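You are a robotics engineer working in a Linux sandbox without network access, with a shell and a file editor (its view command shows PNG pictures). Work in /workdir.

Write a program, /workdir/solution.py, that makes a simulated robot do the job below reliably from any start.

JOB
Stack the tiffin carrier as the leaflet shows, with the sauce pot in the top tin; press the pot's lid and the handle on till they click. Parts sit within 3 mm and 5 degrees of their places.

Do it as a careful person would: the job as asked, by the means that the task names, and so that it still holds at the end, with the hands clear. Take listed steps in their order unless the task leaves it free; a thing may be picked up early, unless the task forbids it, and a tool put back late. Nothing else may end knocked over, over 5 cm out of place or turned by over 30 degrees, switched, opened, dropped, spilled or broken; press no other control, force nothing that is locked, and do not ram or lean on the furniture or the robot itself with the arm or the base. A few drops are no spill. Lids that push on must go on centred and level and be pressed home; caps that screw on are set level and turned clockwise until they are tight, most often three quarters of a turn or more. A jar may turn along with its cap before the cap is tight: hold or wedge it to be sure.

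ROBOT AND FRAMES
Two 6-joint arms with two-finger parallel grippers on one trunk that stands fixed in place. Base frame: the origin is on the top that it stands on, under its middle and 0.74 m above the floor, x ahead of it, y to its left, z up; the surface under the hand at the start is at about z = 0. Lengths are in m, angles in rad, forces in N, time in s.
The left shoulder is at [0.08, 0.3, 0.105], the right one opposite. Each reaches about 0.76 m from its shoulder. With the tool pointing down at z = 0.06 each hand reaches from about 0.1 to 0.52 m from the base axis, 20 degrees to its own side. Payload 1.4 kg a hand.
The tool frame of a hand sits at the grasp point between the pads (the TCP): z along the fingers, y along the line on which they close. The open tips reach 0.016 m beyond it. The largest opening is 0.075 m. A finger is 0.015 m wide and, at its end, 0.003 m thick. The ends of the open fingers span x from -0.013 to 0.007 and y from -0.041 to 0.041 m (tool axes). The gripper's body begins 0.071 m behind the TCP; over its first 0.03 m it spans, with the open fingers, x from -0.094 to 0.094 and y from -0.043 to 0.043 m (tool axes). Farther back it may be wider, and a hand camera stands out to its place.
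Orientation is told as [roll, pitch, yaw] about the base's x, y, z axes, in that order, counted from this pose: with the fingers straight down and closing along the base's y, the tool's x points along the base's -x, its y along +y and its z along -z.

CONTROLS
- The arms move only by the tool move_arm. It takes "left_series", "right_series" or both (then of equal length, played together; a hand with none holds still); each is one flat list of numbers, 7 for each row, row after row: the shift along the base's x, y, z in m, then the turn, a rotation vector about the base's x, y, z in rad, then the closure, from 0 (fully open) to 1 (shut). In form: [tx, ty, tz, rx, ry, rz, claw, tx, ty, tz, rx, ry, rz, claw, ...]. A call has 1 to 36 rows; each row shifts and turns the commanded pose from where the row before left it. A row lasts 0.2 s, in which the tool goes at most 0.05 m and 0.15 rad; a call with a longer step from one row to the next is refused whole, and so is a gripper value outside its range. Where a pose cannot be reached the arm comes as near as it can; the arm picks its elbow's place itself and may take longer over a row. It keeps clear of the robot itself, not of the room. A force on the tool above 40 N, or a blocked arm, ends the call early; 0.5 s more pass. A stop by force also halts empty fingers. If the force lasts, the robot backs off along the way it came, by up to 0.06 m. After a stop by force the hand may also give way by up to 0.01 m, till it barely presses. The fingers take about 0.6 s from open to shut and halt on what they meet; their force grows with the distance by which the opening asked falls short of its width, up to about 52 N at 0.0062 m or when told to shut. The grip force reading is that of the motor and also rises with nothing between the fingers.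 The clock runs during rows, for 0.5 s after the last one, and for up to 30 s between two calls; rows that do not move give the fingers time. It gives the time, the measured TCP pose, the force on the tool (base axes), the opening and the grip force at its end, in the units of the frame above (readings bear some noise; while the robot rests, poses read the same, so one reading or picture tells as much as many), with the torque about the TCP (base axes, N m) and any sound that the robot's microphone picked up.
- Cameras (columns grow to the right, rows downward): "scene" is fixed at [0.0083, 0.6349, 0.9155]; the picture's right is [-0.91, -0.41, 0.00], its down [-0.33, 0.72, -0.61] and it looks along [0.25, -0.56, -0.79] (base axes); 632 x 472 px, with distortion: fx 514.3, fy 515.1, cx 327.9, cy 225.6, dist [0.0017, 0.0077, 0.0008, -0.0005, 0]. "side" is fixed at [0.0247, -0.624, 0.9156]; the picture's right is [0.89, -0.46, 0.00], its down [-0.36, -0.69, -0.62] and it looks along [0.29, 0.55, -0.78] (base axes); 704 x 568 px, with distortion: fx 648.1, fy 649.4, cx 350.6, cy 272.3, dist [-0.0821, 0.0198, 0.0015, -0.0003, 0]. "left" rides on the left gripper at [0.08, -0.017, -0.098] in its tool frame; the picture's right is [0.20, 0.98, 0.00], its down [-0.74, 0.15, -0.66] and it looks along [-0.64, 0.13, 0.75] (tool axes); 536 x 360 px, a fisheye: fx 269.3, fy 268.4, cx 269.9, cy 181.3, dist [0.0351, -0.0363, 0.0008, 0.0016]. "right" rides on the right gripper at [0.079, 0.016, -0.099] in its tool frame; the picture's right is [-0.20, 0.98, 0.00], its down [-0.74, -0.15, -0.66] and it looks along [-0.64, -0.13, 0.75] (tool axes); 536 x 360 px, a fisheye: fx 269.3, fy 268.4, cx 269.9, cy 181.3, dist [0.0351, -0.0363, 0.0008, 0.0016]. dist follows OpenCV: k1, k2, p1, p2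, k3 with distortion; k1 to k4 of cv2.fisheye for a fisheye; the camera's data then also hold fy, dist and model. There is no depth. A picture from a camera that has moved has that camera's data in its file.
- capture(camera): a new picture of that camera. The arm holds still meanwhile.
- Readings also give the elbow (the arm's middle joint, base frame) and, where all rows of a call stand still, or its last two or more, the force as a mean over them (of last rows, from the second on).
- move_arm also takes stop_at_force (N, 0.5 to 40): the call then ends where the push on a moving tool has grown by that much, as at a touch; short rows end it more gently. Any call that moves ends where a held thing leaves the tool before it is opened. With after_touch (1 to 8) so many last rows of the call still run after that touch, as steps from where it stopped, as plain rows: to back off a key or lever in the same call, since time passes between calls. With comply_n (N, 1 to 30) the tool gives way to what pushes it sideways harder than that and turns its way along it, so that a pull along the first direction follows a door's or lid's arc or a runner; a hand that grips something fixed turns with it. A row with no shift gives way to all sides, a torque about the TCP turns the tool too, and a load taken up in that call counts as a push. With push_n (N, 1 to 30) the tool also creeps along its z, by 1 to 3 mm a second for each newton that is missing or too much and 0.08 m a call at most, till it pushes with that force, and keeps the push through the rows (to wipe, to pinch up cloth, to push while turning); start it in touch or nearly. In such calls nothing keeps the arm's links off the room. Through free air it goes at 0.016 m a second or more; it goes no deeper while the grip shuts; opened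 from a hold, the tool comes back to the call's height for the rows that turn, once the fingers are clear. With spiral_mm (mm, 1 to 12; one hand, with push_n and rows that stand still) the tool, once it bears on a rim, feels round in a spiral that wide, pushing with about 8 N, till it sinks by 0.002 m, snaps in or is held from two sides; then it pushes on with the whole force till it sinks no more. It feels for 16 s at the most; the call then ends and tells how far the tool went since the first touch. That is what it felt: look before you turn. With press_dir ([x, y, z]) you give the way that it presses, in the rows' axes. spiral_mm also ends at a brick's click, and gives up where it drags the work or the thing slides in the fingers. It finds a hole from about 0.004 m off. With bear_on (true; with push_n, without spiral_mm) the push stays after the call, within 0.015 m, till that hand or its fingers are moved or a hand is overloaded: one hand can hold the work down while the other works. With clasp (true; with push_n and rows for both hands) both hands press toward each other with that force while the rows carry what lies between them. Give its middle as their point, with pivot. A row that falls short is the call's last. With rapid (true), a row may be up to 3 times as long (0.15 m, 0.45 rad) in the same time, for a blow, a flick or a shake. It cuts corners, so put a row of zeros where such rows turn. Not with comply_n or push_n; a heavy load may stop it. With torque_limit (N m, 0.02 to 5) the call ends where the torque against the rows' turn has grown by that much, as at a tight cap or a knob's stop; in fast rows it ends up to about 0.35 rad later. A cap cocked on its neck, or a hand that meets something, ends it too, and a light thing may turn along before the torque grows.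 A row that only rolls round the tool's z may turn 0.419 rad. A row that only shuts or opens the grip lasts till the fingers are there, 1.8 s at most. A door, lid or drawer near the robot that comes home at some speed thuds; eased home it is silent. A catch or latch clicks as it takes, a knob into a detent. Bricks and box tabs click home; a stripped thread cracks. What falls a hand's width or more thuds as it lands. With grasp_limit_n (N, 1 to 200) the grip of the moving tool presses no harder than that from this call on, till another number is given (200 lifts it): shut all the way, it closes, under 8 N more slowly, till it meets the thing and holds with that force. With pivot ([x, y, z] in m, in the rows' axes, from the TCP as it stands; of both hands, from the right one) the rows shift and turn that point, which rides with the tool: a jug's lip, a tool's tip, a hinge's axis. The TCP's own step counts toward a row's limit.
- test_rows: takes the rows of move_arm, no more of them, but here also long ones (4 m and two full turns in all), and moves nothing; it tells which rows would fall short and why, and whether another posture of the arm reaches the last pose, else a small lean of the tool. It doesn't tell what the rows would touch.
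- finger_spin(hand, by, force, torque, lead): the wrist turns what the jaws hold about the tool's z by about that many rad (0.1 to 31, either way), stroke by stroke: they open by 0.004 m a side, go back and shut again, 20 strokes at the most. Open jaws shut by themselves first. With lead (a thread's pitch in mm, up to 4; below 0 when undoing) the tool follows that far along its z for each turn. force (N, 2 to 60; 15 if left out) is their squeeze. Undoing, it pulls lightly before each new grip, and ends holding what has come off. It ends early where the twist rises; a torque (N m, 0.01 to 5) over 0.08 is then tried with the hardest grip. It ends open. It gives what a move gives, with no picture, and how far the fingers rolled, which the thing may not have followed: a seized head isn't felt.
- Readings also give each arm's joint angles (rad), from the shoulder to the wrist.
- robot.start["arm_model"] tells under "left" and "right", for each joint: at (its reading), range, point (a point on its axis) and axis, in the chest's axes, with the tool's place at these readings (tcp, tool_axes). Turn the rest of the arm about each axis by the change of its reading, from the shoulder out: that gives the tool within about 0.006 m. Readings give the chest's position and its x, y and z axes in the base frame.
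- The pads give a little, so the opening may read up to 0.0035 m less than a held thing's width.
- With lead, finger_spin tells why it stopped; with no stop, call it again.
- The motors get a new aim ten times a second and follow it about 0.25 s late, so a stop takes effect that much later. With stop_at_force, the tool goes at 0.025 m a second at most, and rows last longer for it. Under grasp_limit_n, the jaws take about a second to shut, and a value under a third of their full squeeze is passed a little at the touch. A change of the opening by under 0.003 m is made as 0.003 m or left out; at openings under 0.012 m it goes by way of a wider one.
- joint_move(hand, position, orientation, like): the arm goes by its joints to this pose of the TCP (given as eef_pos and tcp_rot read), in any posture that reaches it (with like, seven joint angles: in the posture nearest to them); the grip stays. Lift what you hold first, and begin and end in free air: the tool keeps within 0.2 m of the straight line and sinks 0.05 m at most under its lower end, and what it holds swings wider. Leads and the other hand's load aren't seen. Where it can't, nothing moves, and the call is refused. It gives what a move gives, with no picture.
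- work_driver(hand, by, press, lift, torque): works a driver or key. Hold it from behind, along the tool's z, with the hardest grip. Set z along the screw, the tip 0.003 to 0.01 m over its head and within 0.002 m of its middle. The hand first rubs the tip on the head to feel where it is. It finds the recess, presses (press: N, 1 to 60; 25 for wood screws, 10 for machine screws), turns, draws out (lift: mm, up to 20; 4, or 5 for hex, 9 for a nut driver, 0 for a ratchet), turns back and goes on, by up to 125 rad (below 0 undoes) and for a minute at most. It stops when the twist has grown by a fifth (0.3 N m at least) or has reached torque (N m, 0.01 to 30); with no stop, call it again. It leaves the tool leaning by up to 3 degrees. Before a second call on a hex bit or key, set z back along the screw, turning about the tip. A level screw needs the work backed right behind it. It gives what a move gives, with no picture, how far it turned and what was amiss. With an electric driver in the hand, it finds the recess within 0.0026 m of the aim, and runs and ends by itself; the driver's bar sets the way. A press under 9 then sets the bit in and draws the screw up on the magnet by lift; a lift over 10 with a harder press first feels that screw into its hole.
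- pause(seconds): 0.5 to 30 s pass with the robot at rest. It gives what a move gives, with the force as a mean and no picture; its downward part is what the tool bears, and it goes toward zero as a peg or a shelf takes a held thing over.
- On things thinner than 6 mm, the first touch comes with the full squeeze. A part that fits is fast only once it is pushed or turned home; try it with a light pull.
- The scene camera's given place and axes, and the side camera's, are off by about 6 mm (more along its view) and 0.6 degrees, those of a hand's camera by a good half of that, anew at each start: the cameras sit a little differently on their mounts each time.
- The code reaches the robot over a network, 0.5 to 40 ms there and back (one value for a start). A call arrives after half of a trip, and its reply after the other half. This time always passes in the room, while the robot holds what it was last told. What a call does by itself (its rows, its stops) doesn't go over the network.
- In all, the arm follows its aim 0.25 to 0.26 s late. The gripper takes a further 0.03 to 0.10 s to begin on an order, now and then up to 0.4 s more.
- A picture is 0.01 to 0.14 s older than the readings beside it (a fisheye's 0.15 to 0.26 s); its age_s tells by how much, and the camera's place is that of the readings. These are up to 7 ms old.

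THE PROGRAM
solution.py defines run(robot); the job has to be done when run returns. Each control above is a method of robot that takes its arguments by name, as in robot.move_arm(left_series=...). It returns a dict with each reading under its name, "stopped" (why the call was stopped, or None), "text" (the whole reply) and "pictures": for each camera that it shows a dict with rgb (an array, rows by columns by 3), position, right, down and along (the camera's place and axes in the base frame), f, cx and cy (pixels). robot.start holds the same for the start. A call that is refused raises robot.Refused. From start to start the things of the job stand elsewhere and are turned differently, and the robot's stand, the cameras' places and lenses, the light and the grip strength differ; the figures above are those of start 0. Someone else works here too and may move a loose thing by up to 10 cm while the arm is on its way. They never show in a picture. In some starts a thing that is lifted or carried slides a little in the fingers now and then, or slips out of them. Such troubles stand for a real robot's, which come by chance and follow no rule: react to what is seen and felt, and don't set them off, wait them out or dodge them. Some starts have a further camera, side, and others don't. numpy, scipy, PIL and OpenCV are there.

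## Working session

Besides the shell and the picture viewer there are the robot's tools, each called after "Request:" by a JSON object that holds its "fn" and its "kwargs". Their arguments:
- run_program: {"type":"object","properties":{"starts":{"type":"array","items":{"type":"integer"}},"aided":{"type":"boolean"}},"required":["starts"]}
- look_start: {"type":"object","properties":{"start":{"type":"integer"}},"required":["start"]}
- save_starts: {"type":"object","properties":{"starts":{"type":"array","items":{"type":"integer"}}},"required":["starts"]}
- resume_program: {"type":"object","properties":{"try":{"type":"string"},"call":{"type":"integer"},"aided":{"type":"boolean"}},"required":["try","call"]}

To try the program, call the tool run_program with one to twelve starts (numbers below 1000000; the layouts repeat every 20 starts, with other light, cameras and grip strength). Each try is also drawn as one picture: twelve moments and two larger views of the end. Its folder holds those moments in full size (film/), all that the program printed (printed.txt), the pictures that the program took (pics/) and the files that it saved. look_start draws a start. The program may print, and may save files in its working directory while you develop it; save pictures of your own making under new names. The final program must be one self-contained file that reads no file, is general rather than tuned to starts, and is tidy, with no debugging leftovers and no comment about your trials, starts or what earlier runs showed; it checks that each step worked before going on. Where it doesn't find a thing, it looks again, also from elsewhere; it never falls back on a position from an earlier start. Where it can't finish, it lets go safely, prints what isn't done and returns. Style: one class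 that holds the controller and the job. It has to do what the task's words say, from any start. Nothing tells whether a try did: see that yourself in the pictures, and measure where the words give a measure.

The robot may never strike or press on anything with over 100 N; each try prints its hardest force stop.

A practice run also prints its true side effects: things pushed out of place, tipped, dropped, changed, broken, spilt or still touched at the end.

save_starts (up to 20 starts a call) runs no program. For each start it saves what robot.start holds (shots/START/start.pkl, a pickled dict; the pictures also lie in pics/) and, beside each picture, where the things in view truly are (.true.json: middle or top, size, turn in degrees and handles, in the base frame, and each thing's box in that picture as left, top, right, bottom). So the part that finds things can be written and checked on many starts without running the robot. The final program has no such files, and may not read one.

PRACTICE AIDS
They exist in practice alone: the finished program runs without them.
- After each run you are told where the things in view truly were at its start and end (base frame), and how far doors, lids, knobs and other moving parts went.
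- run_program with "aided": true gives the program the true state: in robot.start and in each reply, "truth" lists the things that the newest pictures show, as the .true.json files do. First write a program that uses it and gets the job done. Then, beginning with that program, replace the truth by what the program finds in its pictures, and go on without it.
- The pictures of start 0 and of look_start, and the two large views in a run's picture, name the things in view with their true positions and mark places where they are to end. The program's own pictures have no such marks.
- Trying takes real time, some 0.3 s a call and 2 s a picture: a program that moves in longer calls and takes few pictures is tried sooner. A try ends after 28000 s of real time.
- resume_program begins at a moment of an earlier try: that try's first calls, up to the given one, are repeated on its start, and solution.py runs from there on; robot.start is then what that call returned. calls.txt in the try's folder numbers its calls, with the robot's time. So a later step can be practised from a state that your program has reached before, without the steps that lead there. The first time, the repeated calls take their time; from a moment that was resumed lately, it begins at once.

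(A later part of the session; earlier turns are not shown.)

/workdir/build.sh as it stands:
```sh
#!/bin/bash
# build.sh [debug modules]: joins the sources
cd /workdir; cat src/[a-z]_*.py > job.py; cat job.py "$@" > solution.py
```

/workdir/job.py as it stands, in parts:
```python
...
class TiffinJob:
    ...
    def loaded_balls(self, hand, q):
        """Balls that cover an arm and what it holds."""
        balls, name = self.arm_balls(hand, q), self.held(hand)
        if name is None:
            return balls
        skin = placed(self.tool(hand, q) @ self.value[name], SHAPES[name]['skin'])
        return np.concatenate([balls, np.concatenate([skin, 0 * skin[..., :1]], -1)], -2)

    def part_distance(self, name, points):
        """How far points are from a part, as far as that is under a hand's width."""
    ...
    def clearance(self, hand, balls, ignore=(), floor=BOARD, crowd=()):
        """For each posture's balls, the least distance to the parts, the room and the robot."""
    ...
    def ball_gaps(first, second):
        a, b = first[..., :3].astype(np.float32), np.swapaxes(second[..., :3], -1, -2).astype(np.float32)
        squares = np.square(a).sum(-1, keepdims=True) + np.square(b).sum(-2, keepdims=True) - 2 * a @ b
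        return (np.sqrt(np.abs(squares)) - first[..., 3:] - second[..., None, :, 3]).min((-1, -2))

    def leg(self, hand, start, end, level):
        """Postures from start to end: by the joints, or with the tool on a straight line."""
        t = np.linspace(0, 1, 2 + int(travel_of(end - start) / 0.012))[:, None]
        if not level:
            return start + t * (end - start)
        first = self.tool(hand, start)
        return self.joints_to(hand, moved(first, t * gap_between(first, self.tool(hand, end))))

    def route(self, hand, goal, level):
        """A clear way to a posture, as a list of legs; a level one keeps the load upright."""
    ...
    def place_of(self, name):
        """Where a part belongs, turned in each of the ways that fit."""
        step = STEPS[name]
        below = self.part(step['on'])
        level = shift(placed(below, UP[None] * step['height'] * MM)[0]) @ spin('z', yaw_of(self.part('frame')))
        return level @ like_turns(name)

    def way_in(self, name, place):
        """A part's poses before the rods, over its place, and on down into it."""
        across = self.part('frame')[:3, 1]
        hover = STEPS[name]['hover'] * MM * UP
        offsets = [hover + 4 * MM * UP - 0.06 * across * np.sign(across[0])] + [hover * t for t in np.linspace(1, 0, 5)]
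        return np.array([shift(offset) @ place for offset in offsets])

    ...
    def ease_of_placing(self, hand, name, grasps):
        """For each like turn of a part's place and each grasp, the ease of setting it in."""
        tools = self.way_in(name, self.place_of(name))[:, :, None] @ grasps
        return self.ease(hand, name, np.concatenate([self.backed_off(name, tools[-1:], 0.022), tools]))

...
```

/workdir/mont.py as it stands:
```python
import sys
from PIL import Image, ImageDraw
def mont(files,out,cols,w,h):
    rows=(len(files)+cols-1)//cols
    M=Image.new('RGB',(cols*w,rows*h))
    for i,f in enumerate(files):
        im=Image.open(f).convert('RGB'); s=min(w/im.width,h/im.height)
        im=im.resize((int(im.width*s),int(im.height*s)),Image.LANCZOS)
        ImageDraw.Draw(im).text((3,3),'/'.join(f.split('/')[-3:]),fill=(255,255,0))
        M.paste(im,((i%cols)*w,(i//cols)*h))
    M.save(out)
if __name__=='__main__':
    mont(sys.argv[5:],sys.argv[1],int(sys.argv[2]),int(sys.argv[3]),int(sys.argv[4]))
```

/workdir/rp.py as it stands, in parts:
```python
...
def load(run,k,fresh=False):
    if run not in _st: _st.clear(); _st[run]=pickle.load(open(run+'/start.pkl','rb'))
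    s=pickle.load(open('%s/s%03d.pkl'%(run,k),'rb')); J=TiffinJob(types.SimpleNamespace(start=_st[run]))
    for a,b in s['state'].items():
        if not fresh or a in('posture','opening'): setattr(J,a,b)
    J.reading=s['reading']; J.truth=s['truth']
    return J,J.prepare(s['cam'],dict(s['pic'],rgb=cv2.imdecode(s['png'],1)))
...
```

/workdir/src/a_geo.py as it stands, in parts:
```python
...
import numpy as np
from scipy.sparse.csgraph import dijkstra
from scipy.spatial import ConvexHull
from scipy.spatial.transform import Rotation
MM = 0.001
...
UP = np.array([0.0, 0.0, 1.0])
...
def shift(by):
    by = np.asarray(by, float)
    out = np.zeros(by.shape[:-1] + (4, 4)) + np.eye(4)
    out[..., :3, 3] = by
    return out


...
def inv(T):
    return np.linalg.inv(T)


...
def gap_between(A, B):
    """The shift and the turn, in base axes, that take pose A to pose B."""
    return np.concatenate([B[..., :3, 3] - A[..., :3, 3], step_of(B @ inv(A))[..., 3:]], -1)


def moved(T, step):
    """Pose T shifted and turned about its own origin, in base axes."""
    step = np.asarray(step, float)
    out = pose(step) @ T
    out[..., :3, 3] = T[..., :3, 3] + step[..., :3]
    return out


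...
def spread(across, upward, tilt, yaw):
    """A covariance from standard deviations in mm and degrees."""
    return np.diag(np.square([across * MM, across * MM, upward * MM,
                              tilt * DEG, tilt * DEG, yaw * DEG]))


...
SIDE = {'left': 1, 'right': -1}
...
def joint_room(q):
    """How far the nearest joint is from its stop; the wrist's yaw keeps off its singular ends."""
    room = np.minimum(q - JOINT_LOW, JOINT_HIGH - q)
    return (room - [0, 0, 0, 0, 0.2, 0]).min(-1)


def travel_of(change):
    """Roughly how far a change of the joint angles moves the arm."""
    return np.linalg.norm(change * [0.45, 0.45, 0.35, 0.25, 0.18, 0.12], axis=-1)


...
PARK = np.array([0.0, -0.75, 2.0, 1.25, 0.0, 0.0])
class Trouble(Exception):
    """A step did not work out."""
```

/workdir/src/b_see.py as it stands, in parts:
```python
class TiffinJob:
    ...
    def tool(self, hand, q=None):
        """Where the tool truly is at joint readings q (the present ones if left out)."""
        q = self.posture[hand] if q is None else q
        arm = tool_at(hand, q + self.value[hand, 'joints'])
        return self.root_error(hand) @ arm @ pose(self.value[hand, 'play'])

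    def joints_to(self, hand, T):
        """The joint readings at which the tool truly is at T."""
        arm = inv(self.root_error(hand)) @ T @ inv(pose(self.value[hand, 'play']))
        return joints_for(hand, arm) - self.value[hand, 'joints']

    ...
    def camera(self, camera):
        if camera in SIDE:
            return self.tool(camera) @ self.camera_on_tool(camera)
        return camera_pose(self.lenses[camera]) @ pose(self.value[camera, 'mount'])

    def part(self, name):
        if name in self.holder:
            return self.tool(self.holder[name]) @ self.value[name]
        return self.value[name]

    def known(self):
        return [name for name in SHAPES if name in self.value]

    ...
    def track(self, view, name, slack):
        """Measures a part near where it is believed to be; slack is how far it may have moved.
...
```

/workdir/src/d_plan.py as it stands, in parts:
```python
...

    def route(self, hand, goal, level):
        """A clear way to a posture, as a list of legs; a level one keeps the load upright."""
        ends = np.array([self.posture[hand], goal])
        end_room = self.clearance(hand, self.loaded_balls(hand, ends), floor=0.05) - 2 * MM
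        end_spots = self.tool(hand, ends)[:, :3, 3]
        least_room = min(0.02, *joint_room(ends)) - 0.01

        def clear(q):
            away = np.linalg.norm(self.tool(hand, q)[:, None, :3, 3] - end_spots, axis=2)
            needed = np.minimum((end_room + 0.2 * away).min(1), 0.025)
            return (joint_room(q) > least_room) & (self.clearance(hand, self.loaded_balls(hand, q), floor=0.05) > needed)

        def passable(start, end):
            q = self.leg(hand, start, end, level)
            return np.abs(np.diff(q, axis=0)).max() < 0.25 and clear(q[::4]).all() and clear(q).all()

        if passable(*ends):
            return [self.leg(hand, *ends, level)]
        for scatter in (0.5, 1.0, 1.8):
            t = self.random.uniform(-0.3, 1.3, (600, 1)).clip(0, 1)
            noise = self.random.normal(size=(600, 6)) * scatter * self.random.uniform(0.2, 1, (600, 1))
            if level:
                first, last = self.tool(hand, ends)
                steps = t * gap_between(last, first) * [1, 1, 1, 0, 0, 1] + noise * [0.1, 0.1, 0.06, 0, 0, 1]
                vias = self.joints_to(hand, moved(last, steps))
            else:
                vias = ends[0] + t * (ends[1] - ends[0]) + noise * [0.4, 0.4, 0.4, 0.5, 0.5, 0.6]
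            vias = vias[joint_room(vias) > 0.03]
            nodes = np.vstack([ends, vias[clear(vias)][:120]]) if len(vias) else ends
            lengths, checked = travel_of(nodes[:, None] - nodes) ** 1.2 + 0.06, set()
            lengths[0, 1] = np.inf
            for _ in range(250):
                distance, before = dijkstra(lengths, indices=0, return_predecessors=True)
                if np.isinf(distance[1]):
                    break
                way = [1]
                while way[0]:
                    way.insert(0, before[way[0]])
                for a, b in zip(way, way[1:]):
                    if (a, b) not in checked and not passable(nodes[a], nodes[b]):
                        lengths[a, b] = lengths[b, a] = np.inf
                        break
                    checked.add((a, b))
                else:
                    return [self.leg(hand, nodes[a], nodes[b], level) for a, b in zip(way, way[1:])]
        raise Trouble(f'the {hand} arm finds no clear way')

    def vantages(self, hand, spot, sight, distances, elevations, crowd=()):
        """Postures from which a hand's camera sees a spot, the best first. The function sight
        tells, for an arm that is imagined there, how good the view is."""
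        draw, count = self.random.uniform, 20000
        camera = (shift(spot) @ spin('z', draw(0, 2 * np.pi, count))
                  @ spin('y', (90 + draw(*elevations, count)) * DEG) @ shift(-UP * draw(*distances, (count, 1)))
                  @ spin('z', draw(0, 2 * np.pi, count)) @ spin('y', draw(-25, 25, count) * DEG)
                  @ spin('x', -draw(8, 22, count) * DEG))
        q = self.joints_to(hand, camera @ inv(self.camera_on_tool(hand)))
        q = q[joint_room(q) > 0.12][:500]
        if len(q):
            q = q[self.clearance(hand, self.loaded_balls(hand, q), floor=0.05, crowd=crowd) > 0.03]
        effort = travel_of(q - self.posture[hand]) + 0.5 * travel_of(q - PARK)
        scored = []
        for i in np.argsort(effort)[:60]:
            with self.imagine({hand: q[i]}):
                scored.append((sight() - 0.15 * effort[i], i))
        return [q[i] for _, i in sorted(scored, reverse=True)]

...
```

```bash
cd /workdir && export OMP_NUM_THREADS=1 && cat > t.py <<'E'
from rp import *
np.set_printoptions(precision=3,suppress=True,linewidth=160)
J,v=load('runs/009_start0',13)
name='green';hand='right'
k=0
way=J.way_in(name,J.place_of(name)[k])@inv(J.value[name])
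Q=J.joints_to(hand,way)
t=time.time()
try: print(len(J.route(hand,Q[0],True)))
except Trouble as e: print(e)
print(time.time()-t)
ends=np.array([J.posture[hand],Q[0]])
q=J.leg(hand,*ends,True); print(np.c_[joint_room(q),J.clearance(hand,J.loaded_balls(hand,q),floor=0.05),J.tool(hand,q)[:,:3,3]][-8:])
print(J.part('frame')[:3,3], J.part('green')[:3,3])
J,v=load('runs/009_start159',9)
J.track(v,'frame',spread(3,3,3,3))
print(J.known())
for h in SIDE: 
  b=J.loaded_balls(h,PARK[None]); print(J.clearance(h,b,floor=0.05))
  print([ (n,round((J.part_distance(n,b[...,:3])-b[...,3]).min(),3)) for n in J.known()])
E
python3 t.py; tail -30 runs/009_start159/printed.txt | grep -v '^ *[~^]*$'; tail -12 runs/009_start0/printed.txt| grep -v '^ *[~^]*$'
```

```text
the right arm finds no clear way
6.2831032276153564
[[ 0.482  0.016  0.275 -0.035  0.224]
 [ 0.471  0.012  0.27  -0.028  0.228]
 [ 0.46   0.006  0.265 -0.02   0.231]
 [ 0.449 -0.001  0.26  -0.012  0.234]
 [ 0.437  0.004  0.256 -0.005  0.238]
 [ 0.424  0.015  0.251  0.003  0.241]
 [ 0.411  0.021  0.246  0.01   0.244]
 [ 0.397  0.032  0.241  0.018  0.248]]
[ 0.352 -0.     0.008] [ 0.442 -0.384  0.046]
['green', 'blue', 'frame', 'leaflet', 'lid', 'cover']
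[0.029]
[('green', np.float64(0.15)), ('blue', np.float64(0.15)), ('frame', np.float64(0.15)), ('leaflet', np.float64(0.358)), ('lid', np.float64(0.15)), ('cover', np.float64(0.15))]
[0.025]
[('green', np.float64(0.15)), ('blue', np.float64(0.15)), ('frame', np.float64(0.15)), ('leaflet', np.float64(0.35)), ('lid', np.float64(0.15)), ('cover', np.float64(0.15))]
  File "<frozen runpy>", line 88, in _run_code
  File "solution.py", line 1465, in run
    J.survey()
  File "solution.py", line 1372, in survey
    self.find(name)
  File "solution.py", line 1424, in find
    def find(s,n,*a,**k): s.log('FIND',n); return super().find(n,*a,**k)
  File "solution.py", line 1344, in find
    self.scan_from_afar()
  File "solution.py", line 1356, in scan_from_afar
    self.park(hand)
  File "solution.py", line 1271, in park
    self.travel(hand, PARK)
  File "solution.py", line 1243, in travel
    self.follow(hand, self.route(hand, goal, loaded), 0.016 if loaded else 0.025)
  File "solution.py", line 1426, in route
    t=time.process_time(); r=super().route(h,g,l); s.log('route',h,len(r),'%.1fs'%(time.process_time()-t)); return r
  File "solution.py", line 1110, in route
    raise Trouble(f'the {hand} arm finds no clear way')
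<run_path>.Trouble: the left arm finds no clear way
  File "solution.py", line 1454, in bring
    J.travel(hand,J.joints_to(hand,tool(way()[0])))
  File "solution.py", line 1243, in travel
    self.follow(hand, self.route(hand, goal, loaded), 0.016 if loaded else 0.025)
  File "solution.py", line 1426, in route
    t=time.process_time(); r=super().route(h,g,l); s.log('route',h,len(r),'%.1fs'%(time.process_time()-t)); return r
  File "solution.py", line 1110, in route
    raise Trouble(f'the {hand} arm finds no clear way')
<run_path>.Trouble: the right arm finds no clear way
```

```bash
cd /workdir && export OMP_NUM_THREADS=1 && cat > t.py <<'E'
from rp import *
np.set_printoptions(precision=3,suppress=True,linewidth=160)
J,v=load('runs/009_start0',13)
name='green';hand='right'
k=0
way=J.way_in(name,J.place_of(name)[k])@inv(J.value[name])
Q=J.joints_to(hand,way)
ends=np.array([J.posture[hand],Q[0]])
mid=J.joints_to(hand,shift([-0.04,-0.05,0])@way[0])
for a,b in ((ends[0],mid),(mid,ends[1])):
  q=J.leg(hand,a,b,True); print(J.clearance(hand,J.loaded_balls(hand,q),floor=0.05))
b=J.loaded_balls(hand,J.leg(hand,*ends,True))
o=J.loaded_balls('left',J.posture['left'])
print(J.ball_gaps(b,o)[-12:]); print((J.part_distance('frame',b[...,:3])-b[...,3]).min(1)[-12:])
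print(J.tool('left'), J.camera('left'))
E
python3 t.py
```

```text
[-0.007 -0.004 -0.001  0.002  0.006  0.009  0.012  0.016  0.019  0.022  0.025  0.029  0.032  0.035  0.039  0.042  0.045  0.049  0.052  0.05   0.051  0.052
  0.052  0.052  0.049  0.049  0.05   0.051  0.052  0.051  0.044  0.034  0.027  0.017  0.012  0.011  0.013  0.02   0.019  0.018  0.018  0.019  0.021  0.022
  0.025  0.03   0.036  0.042]
[0.042 0.04  0.038 0.036 0.035 0.033 0.032 0.031 0.03  0.031 0.029 0.032]
[0.123 0.118 0.114 0.11  0.105 0.101 0.096 0.086 0.076 0.067 0.059 0.053]
[ 0.013  0.018  0.021  0.02   0.016  0.012  0.006 -0.001  0.004  0.015  0.021  0.032]
[[-0.96   0.231  0.156  0.32 ]
 [-0.034  0.457 -0.889  0.137]
 [-0.277 -0.859 -0.431  0.246]
 [ 0.     0.     0.     1.   ]] [[ 0.033  0.645  0.764  0.224]
 [ 0.44   0.677 -0.59   0.214]
 [-0.898  0.355 -0.261  0.281]
 [ 0.     0.     0.     1.   ]]
```

```bash
cd /workdir && export OMP_NUM_THREADS=1 && python3 - <<'E'
s=open('src/d_plan.py').read()
a=s.index("    def route(self"); b=s.index("    def vantages(")
new='''    def route(self, hand, goal, level):
        """A clear way to a posture, as a list of legs; a level one keeps the load upright."""
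        ends = np.array([self.posture[hand], goal])
        end_room = self.clearance(hand, self.loaded_balls(hand, ends), floor=0.05) - 2 * MM
        end_tools, least_room = self.tool(hand, ends), min(0.02, *joint_room(ends)) - 0.01

        def advance(start, end):
            """How far an arm gets on the way between two postures, and whether that is all of it."""
            q = self.leg(hand, start, end, level)
            away = np.linalg.norm(self.tool(hand, q)[:, None, :3, 3] - end_tools[:, :3, 3], axis=2)
            needed = np.minimum((end_room + 8 * margin * away).min(1), margin)
            clear = (joint_room(q) > least_room) & (np.abs(np.diff(q, axis=0, prepend=q[:1])).max(1) < 0.25)
            clear &= self.clearance(hand, self.loaded_balls(hand, q), floor=0.05) > needed
            return (end, True) if clear.all() else (q[max(clear.argmin() - 2, 0)], False)

        def via(scatter):
            t, noise = self.random.uniform(-0.3, 1.3, 1).clip(0, 1), self.random.normal(size=6) * scatter
            if not level:
                return ends[0] + t * (ends[1] - ends[0]) + noise * [0.4, 0.4, 0.4, 0.5, 0.5, 0.6]
            step = t * gap_between(*end_tools[::-1]) * [1, 1, 1, 0, 0, 1] + noise * [0.1, 0.1, 0.06, 0, 0, 0.6]
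            return self.joints_to(hand, moved(end_tools[1], step))

        for margin in (0.025, 0.014, 0.005):
            way = self.connect(ends, advance, via)
            if way:
                return [self.leg(hand, start, end, level) for start, end in zip(way, way[1:])]
        raise Trouble(f'the {hand} arm finds no clear way')

    @staticmethod
    def connect(ends, advance, via):
        """Grows a tree of clear moves from either end till they meet; gives the corners of the way."""
        trees = [[[ends[0]]], [[ends[1]]]]
        for turn in range(160):
            target = via(0.4 + turn / 100) if turn else ends[1]
            if turn and joint_room(target) < 0.03:
                continue
            for tree in trees[::(-1) ** turn]:
                branch = min(tree, key=lambda corners: travel_of(corners[-1] - target))
                target, met = advance(branch[-1], target)
                tree.append(branch + [target])
            if met:
                corners = trees[0][-1] + trees[1][-1][-2::-1]
                way = corners[:1]
                while len(corners) > 1:
                    skip = next((i for i in range(len(corners) - 1, 1, -1) if advance(corners[0], corners[i])[1]), 1)
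                    corners = corners[skip:]
                    way.append(corners[0])
                return way
        return None

'''
s=s[:a]+new+s[b:]
open('src/d_plan.py','w').write(s)
s=open('src/a_geo.py').read()
s=s.replace("from scipy.sparse.csgraph import dijkstra\n","")
open('src/a_geo.py','w').write(s)
E
./build.sh dbg.py x1.py; cat > t.py <<'E'
from rp import *
np.set_printoptions(precision=3,suppress=True,linewidth=160)
J,v=load('runs/009_start0',13)
name='green';hand='right'
k=0
way=J.way_in(name,J.place_of(name)[k])@inv(J.value[name])
Q=J.joints_to(hand,way)
for i in range(8):
  t=time.time(); r=J.route(hand,Q[0],True); q=np.vstack(r)
  print(len(r),'%.1fs'%(time.time()-t),travel_of(np.diff(q,axis=0)).sum(),J.clearance(hand,J.loaded_balls(hand,q[12:]),floor=0.05).min(),[J.tool(hand,l[-1])[:3,3] for l in r])
E
python3 t.py
```

```text
2 1.6s 0.8762897664652699 0.025088131577345168 [array([ 0.207, -0.054,  0.254]), array([0.241, 0.018, 0.248])]
2 0.7s 0.9719201793233416 0.02466383201656215 [array([ 0.168, -0.067,  0.23 ]), array([0.241, 0.018, 0.248])]
3 0.8s 1.1849861755274274 0.028085324950757308 [array([ 0.194, -0.106,  0.251]), array([0.189, 0.063, 0.253]), array([0.241, 0.018, 0.248])]
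3 1.1s 1.0315034238928782 0.02648697216842036 [array([ 0.175, -0.125,  0.259]), array([ 0.221, -0.017,  0.208]), array([0.241, 0.018, 0.248])]
2 3.4s 1.2373405084572568 0.006171881573854031 [array([ 0.138, -0.044,  0.162]), array([0.241, 0.018, 0.248])]
2 1.4s 1.028770182637883 0.02334381796754248 [array([ 0.159, -0.087,  0.227]), array([0.241, 0.018, 0.248])]
2 0.6s 1.098228818535855 0.01528313688771206 [array([ 0.135, -0.01 ,  0.203]), array([0.241, 0.018, 0.248])]
2 0.6s 1.0174474857828522 0.025727285448011603 [array([ 0.156, -0.085,  0.24 ]), array([0.241, 0.018, 0.248])]
```

```bash
cd /workdir && sed -i 's/for turn in range(160):/for turn in range(240):/; s/via(0.4 + turn \/ 100)/via(0.4 + turn \/ 160)/' src/d_plan.py && ./build.sh dbg.py x1.py
```

```text
(no output)
```

Request:
{"fn": "run_program", "kwargs": {"starts": [0,159], "aided": true}}

```text
start 0: the program crashed; ended at 486 s after 270 calls; force stops 0; side effects: tiffin yellow is still touched; picture: runs/010_start0/film.png
truly, at the start (base frame, m): green tiffin tin middle [0.45, -0.392, 0.031], turned 4.0 degrees; yellow tiffin tin middle [0.196, 0.04, 0.031], turned 124.0 degrees; blue tiffin tin middle [0.214, -0.206, 0.031], turned 107.0 degrees; pink tiffin tin middle [0.494, 0.386, 0.03], turned -26.0 degrees; white sauce pot middle [0.314, 0.426, 0.02], turned 136.0 degrees; cream tiffin cover middle [0.42, 0.165, 0.022], turned -90.0 degrees; red pot lid middle [0.405, -0.259, 0.016], turned 136.0 degrees; tiffin handle middle [0.403, -0.16, 0.037], turned 0.0 degrees; tiffin frame middle [0.355, 0.0, 0.113], turned -90.0 degrees; grey drying board middle [0.335, 0.0, 0.004], turned -90.0 degrees; tiffin carrier leaflet middle [0.587, 0.0, 0.133], turned -90.0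 degrees; label feeder middle [0.271, -0.65, 0.038], turned -90.0 degrees; delivery label middle [0.245, -0.65, 0.075], turned -90.0 degrees
truly, at the end (base frame, m): green tiffin tin middle [0.355, 0.001, 0.035], turned 90.0 degrees; yellow tiffin tin middle [0.189, 0.026, 0.067], turned 119.0 degrees; blue tiffin tin middle [0.214, -0.206, 0.031], turned 107.0 degrees; pink tiffin tin middle [0.494, 0.386, 0.03], turned -26.0 degrees; white sauce pot middle [0.314, 0.427, 0.02], turned 136.0 degrees; cream tiffin cover middle [0.42, 0.165, 0.022], turned -90.0 degrees; red pot lid middle [0.405, -0.259, 0.016], turned 136.0 degrees; tiffin handle middle [0.403, -0.16, 0.037], turned 0.0 degrees; grey drying board middle [0.335, 0.0, 0.004], turned -90.0 degrees; tiffin frame middle [0.355, 0.0, 0.113], turned -90.0 degrees; tiffin carrier leaflet middle [0.587, 0.0, 0.133], turned -90.0 degrees
truly, parts that move: brown carton left top flap turns from 90 (shut) to 0 (open) degrees: 0 at the start, 0 to 0 on the way, 0 at the end; brown carton left wall turns from 90 (shut) to 0 (open) degrees: 2 at the start, 2 to 2 on the way, 2 at the end; brown carton front top flap turns from 90 (shut) to 0 (open) degrees: 0 at the start, 0 to 0 on the way, 0 at the end
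Traceback (most recent call last):
  File "solution.py", line 1471, in run
    k,both,tool=bring(J,hand,name)
                ~~~~~^^^^^^^^^^^^^
  File "solution.py", line 1454, in bring
    J.go_and_see(obs,way()[1][:3,3]+UP*0.01,sight,(0.17,0.27),(10,60),crowd)
    ~~~~~~~~~~~~^^^^^^^^^^^^^^^^^^^^^^^^^^^^^^^^^^^^^^^^^^^^^^^^^^^^^^^^^^^^
  File "solution.py", line 1311, in go_and_see
    raise Trouble(f'the {hand} camera finds no vantage')
<run_path>.Trouble: the left camera finds no vantage

start 159: the program crashed; ended at 24 s after 9 calls; force stops 0; side effects: none; picture: runs/010_start159/film.png
truly, at the start (base frame, m): green tiffin tin middle [0.507, -0.254, 0.031], turned -4.0 degrees; yellow tiffin tin middle [0.219, 0.296, 0.029], turned 157.0 degrees; blue tiffin tin middle [0.212, -0.039, 0.028], turned 94.0 degrees; pink tiffin tin middle [0.478, 0.494, 0.031], turned 142.0 degrees; white sauce pot middle [0.331, 0.482, 0.022], turned 141.0 degrees; cream tiffin cover middle [0.47, 0.265, 0.022], turned -90.0 degrees; red pot lid middle [0.342, -0.314, 0.016], turned -3.0 degrees; tiffin handle middle [0.423, -0.088, 0.019], turned 111.0 degrees; tiffin frame middle [0.405, 0.1, 0.113], turned -90.0 degrees; grey drying board middle [0.385, 0.1, 0.004], turned -90.0 degrees; label feeder middle [0.321, -0.55, 0.038], turned -90.0 degrees; delivery label middle [0.295, -0.55, 0.075], turned -90.0 degrees; tiffin carrier leaflet middle [0.637, 0.1, 0.133], turned -90.0 degrees; prawn dumpling pack middle [0.125, -0.565, 0.02], turned -87.0 degrees; idler roller middle [0.395, 0.392, -0.315], turned 0.0 degrees; drive roller middle [0.465, 0.381, -0.315], turned 0.0 degrees
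truly, at the end (base frame, m): green tiffin tin middle [0.507, -0.254, 0.031], turned -4.0 degrees; yellow tiffin tin middle [0.219, 0.296, 0.029], turned 157.0 degrees; blue tiffin tin middle [0.212, -0.039, 0.028], turned 94.0 degrees; pink tiffin tin middle [0.478, 0.494, 0.031], turned 142.0 degrees; white sauce pot middle [0.331, 0.482, 0.022], turned 141.0 degrees; cream tiffin cover middle [0.47, 0.265, 0.022], turned -90.0 degrees; red pot lid middle [0.342, -0.314, 0.016], turned -3.0 degrees; tiffin handle middle [0.423, -0.088, 0.019], turned 111.0 degrees; delivery label middle [0.295, -0.55, 0.075], turned -90.0 degrees; label feeder middle [0.321, -0.55, 0.038], turned -90.0 degrees; prawn dumpling pack middle [0.125, -0.565, 0.02], turned -87.0 degrees; chicken dumpling pack middle [0.025, -0.565, 0.02], turned -87.0 degrees
Traceback (most recent call last):
  File "solution.py", line 1467, in run
    J.survey()
    ~~~~~~~~^^
  File "solution.py", line 1374, in survey
    self.find(name)
    ~~~~~~~~~^^^^^^
  File "solution.py", line 1426, in find
    def find(s,n,*a,**k): s.log('FIND',n); return super().find(n,*a,**k)
                                                  ~~~~~~~~~~~~^^^^^^^^^^
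  File "solution.py", line 1346, in find
    self.scan_from_afar()
    ~~~~~~~~~~~~~~~~~~~^^
  File "solution.py", line 1358, in scan_from_afar
    self.park(hand)
    ~~~~~~~~~^^^^^^
  File "solution.py", line 1273, in park
    self.travel(hand, PARK)
    ~~~~~~~~~~~^^^^^^^^^^^^
  File "solution.py", line 1245, in travel
    self.follow(hand, self.route(hand, goal, loaded), 0.016 if loaded else 0.025)
                      ~~~~~~~~~~^^^^^^^^^^^^^^^^^^^^
  File "solution.py", line 1428, in route
    t=time.process_time(); r=super().route(h,g,l); s.log('route',h,len(r),'%.1fs'%(time.process_time()-t)); return r
                             ~~~~~~~~~~~~~^^^^^^^
  File "solution.py", line 1090, in route
    raise Trouble(f'the {hand} arm finds no clear way')
<run_path>.Trouble: the left arm finds no clear way
```

```bash
cd /workdir && sed -n '/PIC 13/,$p' runs/010_start0/log.txt | cut -c1-200; echo; cat runs/010_start159/log.txt | cut -c1-200
```

```text
[51|99] PIC 13 right
[51|100]      handle sup 0.79 sh 0.89 sur 7 e[-1.4 10.5 -0. ] y1.2 t1/0
[51|100]      frame sup 0.72 sh 0.67 sur 49 e[-8.4  2.1 -0.5] y1.6 t0/0
[51|101] route right 2 0.0s
[53|106] route left 1 0.0s
[57|110] PIC 14 left
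[57|111] route left 1 0.0s
[60|115] PIC 15 scene
[61|116] PIC 16 side
[61|116] route left 2 0.0s
[65|121] PIC 17 left
[65|121]      yellow sup 0.82 sh 0.28 sur 1 e[-2.3 -0.   0.5] y-0.6 t1/0
[65|121]      pink sup 0.92 sh 0.75 sur 9 e[-3.5 -1.6  0.2] y0.1 t10/10
[65|122] route left 3 0.2s
[70|130] PIC 18 left
[70|130] route left 1 0.0s
[72|134] route right 2 0.0s
[75|138] PIC 19 right
[75|139]      lid sup 0.96 sh 1.00 sur 129 e[ 3.4 14.   2.1] t1/0
[75|139]      handle sup 0.81 sh 0.86 sur 4 e[-0.2  8.1  1. ] y1.1 t1/0
[75|139]      frame sup 0.74 sh 0.40 sur 6 e[-4.2  1.  -0.5] y0.7 t0/0
[75|140] route right 1 0.0s
[78|145] route left 2 0.0s
[81|149] PIC 20 left
[81|149]      yellow sup 0.84 sh 0.33 sur 5 e[0.3 1.  0.5] y0.2 t1/0
[81|150]      pink sup 0.93 sh 0.52 sur 8 e[-4.8  5.1  0.6] y0.8 t10/10
[81|150] route left 2 0.0s
[84|154] PIC 21 scene
[85|155] PIC 22 side
[85|155] route right 1 0.0s
[88|159] PIC 23 right
[88|159]      lid sup 0.87 sh 0.31 sur 1 e[4.7 7.7 0.5] t1/0
[88|159]      frame sup 0.82 sh 0.39 sur 12 e[-4.2  1.  -0.6] y1.3 t0/0
[88|160]      handle sup 0.82 sh 0.47 sur 20 e[0.1 4.2 2.5] y1.2 t1/0
[88|160] route right 1 0.0s
[91|165] route left 1 0.0s
[94|168] PIC 24 left
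[94|168]      cover sup 0.98 sh 0.99 sur 1 e[ 1.   3.  -0.8] t1/0
[94|168]      pink sup 0.85 sh 0.75 sur 2 e[-3.8  0.9  0.5] y0.4 t10/10
[94|168] route left 1 0.0s
[96|171] route right 1 0.0s
[99|175] PIC 25 right
[99|175]      frame sup 0.84 sh 0.54 sur 3 e[-3.7  0.9 -0.6] y1.0 t0/0
[99|176] route right 1 0.0s
[102|180] route left 1 0.0s
[106|183] PIC 26 left
[106|184]      pink sup 0.86 sh 0.64 sur 4 e[-4.3  3.   1. ] y0.9 t10/10
[106|184]      yellow sup 0.89 sh 0.52 sur 2 e[2.3 0.1 0.1] y0.8 t1/0
[106|184]      cover sup 0.92 sh 0.41 sur 5 e[ 4.  -3.  -1.2] t1/0
[106|184]      NEW pot sup 0.78 sh 0.81 e[ 5.6 -0.9 -2. ] t21/23
[106|184] green e[-0.3 -1.4  3.6] y0.6 t2/0
[106|184] yellow e[ 5.9 -2.   0.1] y0.8 t1/0
[106|184] blue e[-3.8 -6.6  0.5] y1.2 t2/0
[106|184] pink e[-0.2  0.5  1.5] y0.8 t10/10
[106|184] handle e[0.3 4.1 2.4] y1.1 t1/0
[106|184] frame e[-3.7  0.9 -0.6] y1.0 t0/0
[106|184] leaflet e[-2.1  8.6  0.3] y1.6 t0/0 (old)
[106|184] pot e[ 5.6 -0.9 -2. ] t21/23
[106|184] lid e[2.2 4.5 2.8] t2/0
[106|184] cover e[ 3.7  0.5 -0.9] t1/0
[106|184] FIND green
[106|184] route left 1 0.0s
[108|187] route right 1 0.0s
[111|190] PIC 27 right
[111|190]      lid sup 0.92 sh 0.67 sur 7 e[13.2  3.6  2.3] t2/0
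[111|191]      green sup 0.87 sh 0.75 sur 11 e[13.4  2.4  4.8] y0.1 t1/0
[111|191]      handle sup 0.85 sh 0.57 sur 13 e[-2.9  9.5  2. ] y0.6 t1/0
[111|191]      frame sup 0.80 sh 0.45 sur 16 e[-7.5  7.6 -0.6] y0.5 t0/0
[111|192] GRASP green right 0.97 lean 32.99999999999999
[113|193] route right 1 0.0s
[116|196] PIC 28 right
[116|197]      green sup 0.90 sh 0.72 sur 4 e[-3.6  8.   6.1] y-0.1 t1/0
[126|203] PIC 29 right
[126|203]      green sup 0.92 sh 0.65 sur 3 e[-3.7  7.8  6.2] y-0.2 t1/0
[141|211] PIC 30 right
[141|212]      green sup 0.88 sh 0.61 sur 4 e[-3.6  7.9  6.1] y-0.2 t1/0
[141|212] before close [ 0.7  0.4  0.6 -0.   0.2  0.2] [-0.9  0.   0.2] ([0.45, -0.392, 0.031], 4.0, 0, [0.008, 0.053])
[143|215] gap 0.004 51.7 [0.  1.1 0.2]
[144|215] PIC 31 right
[144|216]      green sup 0.91 sh 0.57 sur 1 e[-3.1  7.9  6.5] y-0.4 t1/0
[144|216] in hand [-0.5  1.  -0.1  1.2 -0.2  1.9] ([0.448, -0.391, 0.031], 2.0, 0, [0.008, 0.053])
[147|221] PIC 32 right
[147|221]      green sup 0.88 sh 0.57 sur 0 e[-3.   8.8  7.9] y-0.3 t3/3
[147|221] lifted [-0.5  1.  -0.1  1.2 -0.2  1.8] ([0.44, -0.389, 0.064], 2.0, 3, [0.037, 0.091]) [ 0.2 -0.2 -2.6] 0.004
[147|221] ease 0.9749500585469307
[147|222] route left 1 0.0s
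[150|228] PIC 33 left
[150|229] route right 2 0.9s
[156|246] PIC 34 left
[156|247]      green sup 0.78 sh 0.58 sur 8 e[0.2 9.5 3.1] y-0.8 t1/1
[156|247]      frame sup 0.80 sh 0.72 sur 15 e[-3.   4.4 -0.6] y-0.1 t0/0
[157|248] PIC 35 right
[157|248]      green sup 0.85 sh 0.57 sur 7 e[-3.1  6.7  1.7] y-0.9 t1/1
[157|248]      frame sup 0.92 sh 0.45 sur 11 e[-3.9  4.7 -0.5] y0.1 t0/0
[157|248] gate [ 1.5  6.3  2.7 -1.  -0.1  0.3] [-0.5 -0.1 -3.1] ([0.293, -0.007, 0.219], 91.0, 1, [0.194, 0.244]) ([0.355, 0.0, 0.113], -90.0, 0, [0.008, 0.217])
[171|264] PIC 36 left
[171|264]      green sup 0.83 sh 0.32 sur 4 e[-1.8  6.5  0.5] y-0.8 t0/1
[171|264]      frame sup 0.78 sh 0.73 sur 4 e[-4.1  4.8 -0.5] y0.1 t0/0
[172|265] PIC 37 right
[172|266]      green sup 0.87 sh 0.57 sur 3 e[-2.4  6.3  0.5] y-0.8 t0/1
[172|266]      frame sup 0.86 sh 0.39 sur 3 e[-4.2  4.9 -0.5] y0.1 t0/0
[172|266] hover [ 1.6  1.4  0.7 -0.3 -0.2 -0.1] [-0.7  0.  -2.3] ([0.352, -0.002, 0.217], 91.0, 1, [0.193, 0.241]) ([0.355, 0.0, 0.113], -90.0, 0, [0.008, 0.217])
[183|276] PIC 38 left
[183|276]      green sup 0.91 sh 0.31 sur 3 e[-3.1  5.9  0.2] y0.2 t0/1
[183|276]      frame sup 0.80 sh 0.73 sur 2 e[-4.4  4.9 -0.5] y0.1 t0/0
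[184|277] PIC 39 right
[184|277]      green sup 0.82 sh 0.57 sur 1 e[-3.4  5.8  0.2] y0.2 t0/1
[184|277]      frame sup 0.86 sh 0.38 sur 3 e[-4.4  4.9 -0.5] y0.1 t0/0
[184|277] hover [-0.1  1.1  1.   0.1 -0.  -0.1] [ 0.7 -0.6 -2.7] ([0.354, -0.001, 0.217], 90.0, 1, [0.193, 0.24]) ([0.355, 0.0, 0.113], -90.0, 0, [0.008, 0.217])
[196|287] PIC 40 left
[196|288]      green sup 0.85 sh 0.31 sur 3 e[-3.7  5.8 -0.2] y0.3 t0/1
[196|288]      frame sup 0.82 sh 0.72 sur 2 e[-4.6  4.9 -0.5] y0.1 t0/0
[197|289] PIC 41 right
[197|289]      green sup 0.84 sh 0.57 sur 1 e[-3.9  5.8 -0.2] y0.2 t0/1
[197|289]      frame sup 0.84 sh 0.38 sur 2 e[-4.7  4.9 -0.5] y0.1 t0/0
[197|289] hover [ 0.2  0.9  0.4 -0.1  0.1 -0. ] [ 0.5  0.  -3.5] ([0.354, -0.001, 0.218], 90.0, 1, [0.194, 0.241]) ([0.355, 0.0, 0.113], -90.0, 0, [0.008, 0.217])
[200|293] PIC 42 left
[200|293]      green sup 0.91 sh 0.31 sur 3 e[-4.   5.  -0.4] y0.1 t0/1
[200|294]      frame sup 0.81 sh 0.71 sur 1 e[-4.7  4.9 -0.5] y0.1 t0/0
[201|294] PIC 43 right
[201|295]      green sup 0.83 sh 0.57 sur 1 e[-4.1  5.  -0.4] y0.1 t0/1
[201|295]      frame sup 0.85 sh 0.38 sur 1 e[-4.7  5.  -0.5] y0.1 t0/0
[201|295] down 179 [ 0.5 -0.7 -0.5 -0.   0.   0. ] [ 0.4  0.5 -2.2] ([0.354, 0.001, 0.214], 90.0, 1, [0.19, 0.237]) ([0.355, 0.0, 0.113], -90.0, 0, [0.008, 0.217])
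[204|299] PIC 44 left
[204|299]      green sup 0.93 sh 0.30 sur 4 e[-3.6  5.4  0.2] y-0.1 t0/1
[204|299]      frame sup 0.85 sh 0.69 sur 0 e[-4.7  5.  -0.5] y0.1 t0/0
[205|300] PIC 45 right
[205|300]      green sup 0.86 sh 0.57 sur 1 e[-3.6  5.4  0.2] y-0.1 t0/1
[205|300]      frame sup 0.84 sh 0.38 sur 1 e[-4.7  5.  -0.5] y0.1 t0/0
[205|300] down 173 [ 0.1 -1.   0.8  0.  -0.1  0.1] [-0.1  0.5 -2.3] ([0.354, 0.001, 0.206], 90.0, 1, [0.183, 0.23]) ([0.355, 0.0, 0.113], -90.0, 0, [0.008, 0.217])
[208|305] PIC 46 left
[208|306]      green sup 0.86 sh 0.34 sur 5 e[-3.9  5.1  0.1] y-0.3 t0/1
[208|306]      frame sup 0.84 sh 0.67 sur 0 e[-4.7  5.  -0.5] y0.1 t0/0
[209|307] PIC 47 right
[209|308]      green sup 0.87 sh 0.54 sur 4 e[-3.9  5.1  0.1] y-0.3 t0/1
[209|308]      frame sup 0.88 sh 0.39 sur 1 e[-4.7  5.1 -0.5] y0.1 t0/0
[209|308] down 164 [ 0.2  0.2 -0.1 -0.1  0.1  0.3] [ 0.8 -0.3 -2.4] ([0.354, 0.0, 0.198], 90.0, 1, [0.175, 0.222]) ([0.355, 0.0, 0.113], -90.0, 0, [0.008, 0.217])
[212|314] PIC 48 left
[212|315]      green sup 0.83 sh 0.44 sur 5 e[-4.3  5.  -0.4] y0.2 t0/1
[212|315]      frame sup 0.77 sh 0.55 sur 1 e[-5.   5.  -0.5] y0.1 t0/0
[213|316] PIC 49 right
[213|316]      green sup 0.85 sh 0.54 sur 1 e[-4.3  4.9 -0.3] y0.2 t0/1
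[213|316]      frame sup 0.92 sh 0.44 sur 1 e[-5.   5.  -0.5] y0.1 t0/0
[213|316] down 124 [0.3 1.4 1.3 0.2 0.1 0.1] [ 0.2  0.6 -3.6] ([0.354, -0.001, 0.157], 90.0, 1, [0.134, 0.18]) ([0.355, 0.0, 0.113], -90.0, 0, [0.008, 0.217])
[216|326] PIC 50 left
[216|327]      green sup 0.77 sh 0.42 sur 3 e[-6.   6.1  0.6] y-0.5 t1/1
[216|327]      frame sup 0.73 sh 0.39 sur 2 e[-5.   5.1 -0.5] y0.1 t0/0
[217|328] PIC 51 right
[217|328]      green sup 0.88 sh 0.54 sur 1 e[-6.   6.1  0.6] y-0.5 t1/1
[217|328]      frame sup 0.90 sh 0.41 sur 4 e[-5.2  5.  -0.5] y0.1 t0/0
[217|328] down 40 [ 0.3  0.8 -5.  -0.3  0.6 -0.6] [ 0.4  0.4 -2.9] ([0.355, -0.001, 0.079], 91.0, 1, [0.055, 0.104]) ([0.355, 0.0, 0.113], -90.0, 0, [0.008, 0.217])
[220|333] PIC 52 left
[220|334]      green sup 0.74 sh 0.39 sur 3 e[-5.5  5.2 -0.3] y0.3 t0/0
[220|334]      frame sup 0.67 sh 0.44 sur 3 e[-5.1  5.  -0.5] y0.0 t0/0
[221|335] PIC 53 right
[221|335]      green sup 0.88 sh 0.54 sur 2 e[-5.5  5.2 -0.3] y0.3 t0/0
[221|335]      frame sup 0.89 sh 0.33 sur 6 e[-5.2  5.1 -0.5] y0.0 t0/0
[221|335] down 8 [ 1.2  0.4  0.6  0.1 -0.  -0.5] [ 0.  -0.1 -2.7] ([0.354, 0.0, 0.042], 90.0, 0, [0.019, 0.065]) ([0.355, 0.0, 0.113], -90.0, 0, [0.008, 0.217])
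[224|340] PIC 54 left
[224|340]      green sup 0.74 sh 0.39 sur 1 e[-4.8  4.8 -0.3] y0.0 t0/1
[224|340]      frame sup 0.69 sh 0.43 sur 4 e[-5.2  5.1 -0.5] y0.0 t0/0
[225|341] PIC 55 right
[225|342]      green sup 0.86 sh 0.54 sur 3 e[-4.8  4.7 -0.2] y0.0 t0/1
[225|342]      frame sup 0.92 sh 0.31 sur 2 e[-5.2  5.1 -0.5] y0.0 t0/0
[225|342] down 2 [ 0.7 -0.5 -0.6 -0.2 -0.1 -0. ] [-0.4  0.2 -2.2] ([0.354, 0.001, 0.037], 90.0, 1, [0.014, 0.061]) ([0.355, 0.0, 0.113], -90.0, 0, [0.008, 0.217])
[228|345] PIC 56 left
[228|346]      green sup 0.76 sh 0.39 sur 2 e[-4.9  5.3 -0.7] y-0.1 t0/1
[228|346]      frame sup 0.70 sh 0.42 sur 3 e[-5.3  5.1 -0.5] y0.0 t0/0
[229|347] PIC 57 right
[229|347]      green sup 0.82 sh 0.54 sur 1 e[-4.9  5.3 -0.7] y-0.1 t0/1
[229|347]      frame sup 0.92 sh 0.32 sur 4 e[-5.2  5.2 -0.5] y0.0 t0/0
[229|347] down -2 [-0.2 -1.3 -2.3 -0.4  0.2 -0. ] [ 0.6  0.2 -1.3] ([0.355, 0.001, 0.035], 90.0, 1, [0.011, 0.059]) ([0.355, 0.0, 0.113], -90.0, 0, [0.008, 0.217])
[233|353] PIC 58 left
[233|353]      green sup 0.75 sh 0.38 sur 2 e[-5.   5.5 -0.6] y-0.1 t1/1
[233|353]      frame sup 0.69 sh 0.42 sur 3 e[-5.3  5.1 -0.5] y0.0 t0/0
[234|354] PIC 59 right
[234|354]      green sup 0.87 sh 0.54 sur 10 e[-5.   5.5 -0.6] y-0.1 t1/1
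[234|355]      frame sup 0.91 sh 0.33 sur 3 e[-5.3  5.2 -0.5] y-0.0 t0/0
[234|355] down -5 [-0.4 -1.4 -5.2 -0.5  0.3  0.1] [-0.5 -1.4  1.9] ([0.355, 0.001, 0.035], 90.0, 1, [0.011, 0.059]) ([0.355, 0.0, 0.113], -90.0, 0, [0.008, 0.217])
[239|359] PIC 60 left
[239|359]      green sup 0.74 sh 0.38 sur 1 e[-5.1  5.9  0. ] y0.4 t0/0
[239|359]      green sup 0.74 sh 0.38 sur 0 e[-5.2  6.   0.5] y0.3 t1/0
[239|359]      frame sup 0.74 sh 0.33 sur 9 e[-4.2  4.  -0.5] y-0.1 t0/0
[240|360] PIC 61 right
[240|360]      green sup 0.92 sh 0.62 sur 4 e[-4.9  5.8 -0.8] y0.3 t0/0
[240|360]      green sup 0.91 sh 0.62 sur 0 e[-4.9  5.8 -0.8] y0.3 t1/0
[240|360]      frame sup 0.92 sh 0.35 sur 13 e[-5.1  5.7 -0.5] y0.0 t0/0
[240|360] released [-0.1 -0.8  0.4  0.2 -0.6 -0.1] [-0.7  0.2 -0.8] ([0.355, 0.001, 0.035], 90.0, 0, [0.012, 0.057]) ([0.355, 0.0, 0.113], -90.0, 0, [0.008, 0.217])
[240|361] route right 2 0.2s
[243|366] FIND yellow
[243|366] route left 1 0.0s
[246|369] PIC 62 left
[246|369]      yellow sup 0.85 sh 0.75 sur 4 e[-4.8  5.6 -0.9] y0.4 t0/0
[246|370]      green sup 0.74 sh 0.70 sur 3 e[-4.8  5.8 -1.4] y0.1 t0/0
[246|370]      blue sup 0.83 sh 0.79 sur 6 e[-4.8  5.1 -0.5] y0.2 t1/0
[246|371] GRASP yellow right 0.98 lean 32.999999999999986
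[246|371] route left 1 0.0s
[250|375] route right 1 0.0s
[253|380] PIC 63 right
[253|380]      yellow sup 0.91 sh 0.73 sur 12 e[-5.4  5.8 -0.4] y0.3 t1/0
[256|382] PIC 64 right
[256|382]      yellow sup 0.87 sh 0.68 sur 2 e[-5.5  5.8 -0.4] y0.3 t1/0
[263|386] PIC 65 right
[263|387]      yellow sup 0.78 sh 0.65 sur 4 e[-5.5  5.8 -0.3] y0.3 t1/0
[263|387] before close [-0.4  0.2 -1.3 -0.2  0.2 -0.1] [-0.8  1.3 -0.3] ([0.196, 0.04, 0.031], 124.0, 0, [0.008, 0.053])
[265|390] gap 0.0029 52.1 [0.4 0.3 0.5]
[266|391] PIC 66 right
[266|391]      yellow sup 0.82 sh 0.57 sur 9 e[-6.5  5.5  0.1] y-0.9 t1/0
[266|391] in hand [-1.2  0.9 -0.6  2.7  0.5  5.3] ([0.196, 0.036, 0.031], 119.0, 0, [0.008, 0.054])
[270|398] PIC 67 right
[270|398]      yellow sup 0.84 sh 0.57 sur 0 e[-4.5  5.4  1.4] y-1.0 t4/3
[270|398] lifted [-1.1  0.9 -1.1  1.7  0.2  5.9] ([0.189, 0.026, 0.067], 119.0, 3, [0.041, 0.094]) [-0.1  0.6 -3.7] 0.0029
[270|398] ease 0.750408721640255

[5|9] PIC 1 scene
[6|12] PIC 2 side
[6|14] route left 2 0.0s
[7|17]    ! move_arm {'left hand out of reach, approached as far as the arm can': "row 22 (row 22: the arm can't take that pose from this posture; short by 0.011 m and 0.087 rad)"}
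[9|29] FIND frame
```

View /workdir/runs/010_start0/film.png

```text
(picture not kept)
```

```bash
cd /workdir && export OMP_NUM_THREADS=1 && sed -n '1,/PIC 13/p' runs/010_start0/log.txt | grep -v route | cut -c1-100 | awk '/PIC|NEW|FIND|FAIL/' | tr '\n' ';' | sed 's/  */ /g'; echo; cd runs/010_start0 && python3 ../../mont.py ../../v/m.png 4 400 270 o003.jpg o004.jpg o007.jpg o008.jpg o009.jpg o010.jpg o011.jpg o012.jpg o014.jpg o017.jpg o018.jpg o020.jpg; cd ../..; cat > t.py <<'E'
from rp import *
np.set_printoptions(precision=3,suppress=True,linewidth=160)
J,v=load('runs/010_start0',67)
name='yellow';hand='right';obs='left'
k=J.ease_of_placing(hand,name,inv(J.value[name])[None])[:,0].argmax()
way=J.way_in(name,J.place_of(name)[k]); Q=J.joints_to(hand,way@inv(J.value[name])); crowd=list(J.loaded_balls(hand,Q))
print(J.posture, J.clearance(obs,J.loaded_balls(obs,J.posture[obs][None]),floor=.05))
V=J.vantages(obs,way[1][:3,3]+UP*0.01,lambda:0,(0.17,0.27),(10,60),crowd); print(len(V))
E
python3 t.py
```

```text
[6|10] PIC 1 scene;[7|12] PIC 2 side;[11|21] PIC 3 left;[11|22] NEW pink sup 0.89 sh 0.78 e[0.6 5.8 0.1] y0.1 t10/10;[15|28] PIC 4 left;[15|29] NEW yellow sup 0.76 sh 0.69 e[7.8 2. 0. ] y-0.3 t1/0;[15|29] NEW cover sup 0.97 sh 0.82 e[ 8.8 0.9 -0.5] t0/0;[21|44] PIC 5 right;[21|44] NEW green sup 0.84 sh 0.66 e[-1.5 -7.9 -1.2] y1.0 t4/0;[21|45] NEW blue sup 0.70 sh 0.64 e[-7.2 -5.2 -1.8] y0.9 t2/0;[21|45] NEW lid sup 0.94 sh 1.00 e[ 0.6 13.4 -1.9] t18/0;[25|57] PIC 6 right;[25|60] NEW handle sup 0.70 sh 0.77 e[ 1. 9.3 -10.4] y1.0 t1/0;[25|61] NEW frame sup 0.87 sh 0.89 e[-0.7 6.8 -0.5] y2.0 t0/0;[25|61] NEW leaflet sup 0.98 sh 0.70 e[-1.7 9. 0.5] y1.3 t0/0;[25|61] FIND pot;[31|70] PIC 7 left;[34|75] PIC 8 left;[38|81] PIC 9 scene;[39|82] PIC 10 side;[42|85] PIC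 11 left;[46|91] PIC 12 left;[51|99] PIC 13 right;
{'left': array([-0.019, -0.748,  2.003,  1.252, -0.017, -0.013]), 'right': array([ 1.334, -0.059,  2.014,  0.616, -0.087, -0.13 ])} [0.032]
4
```

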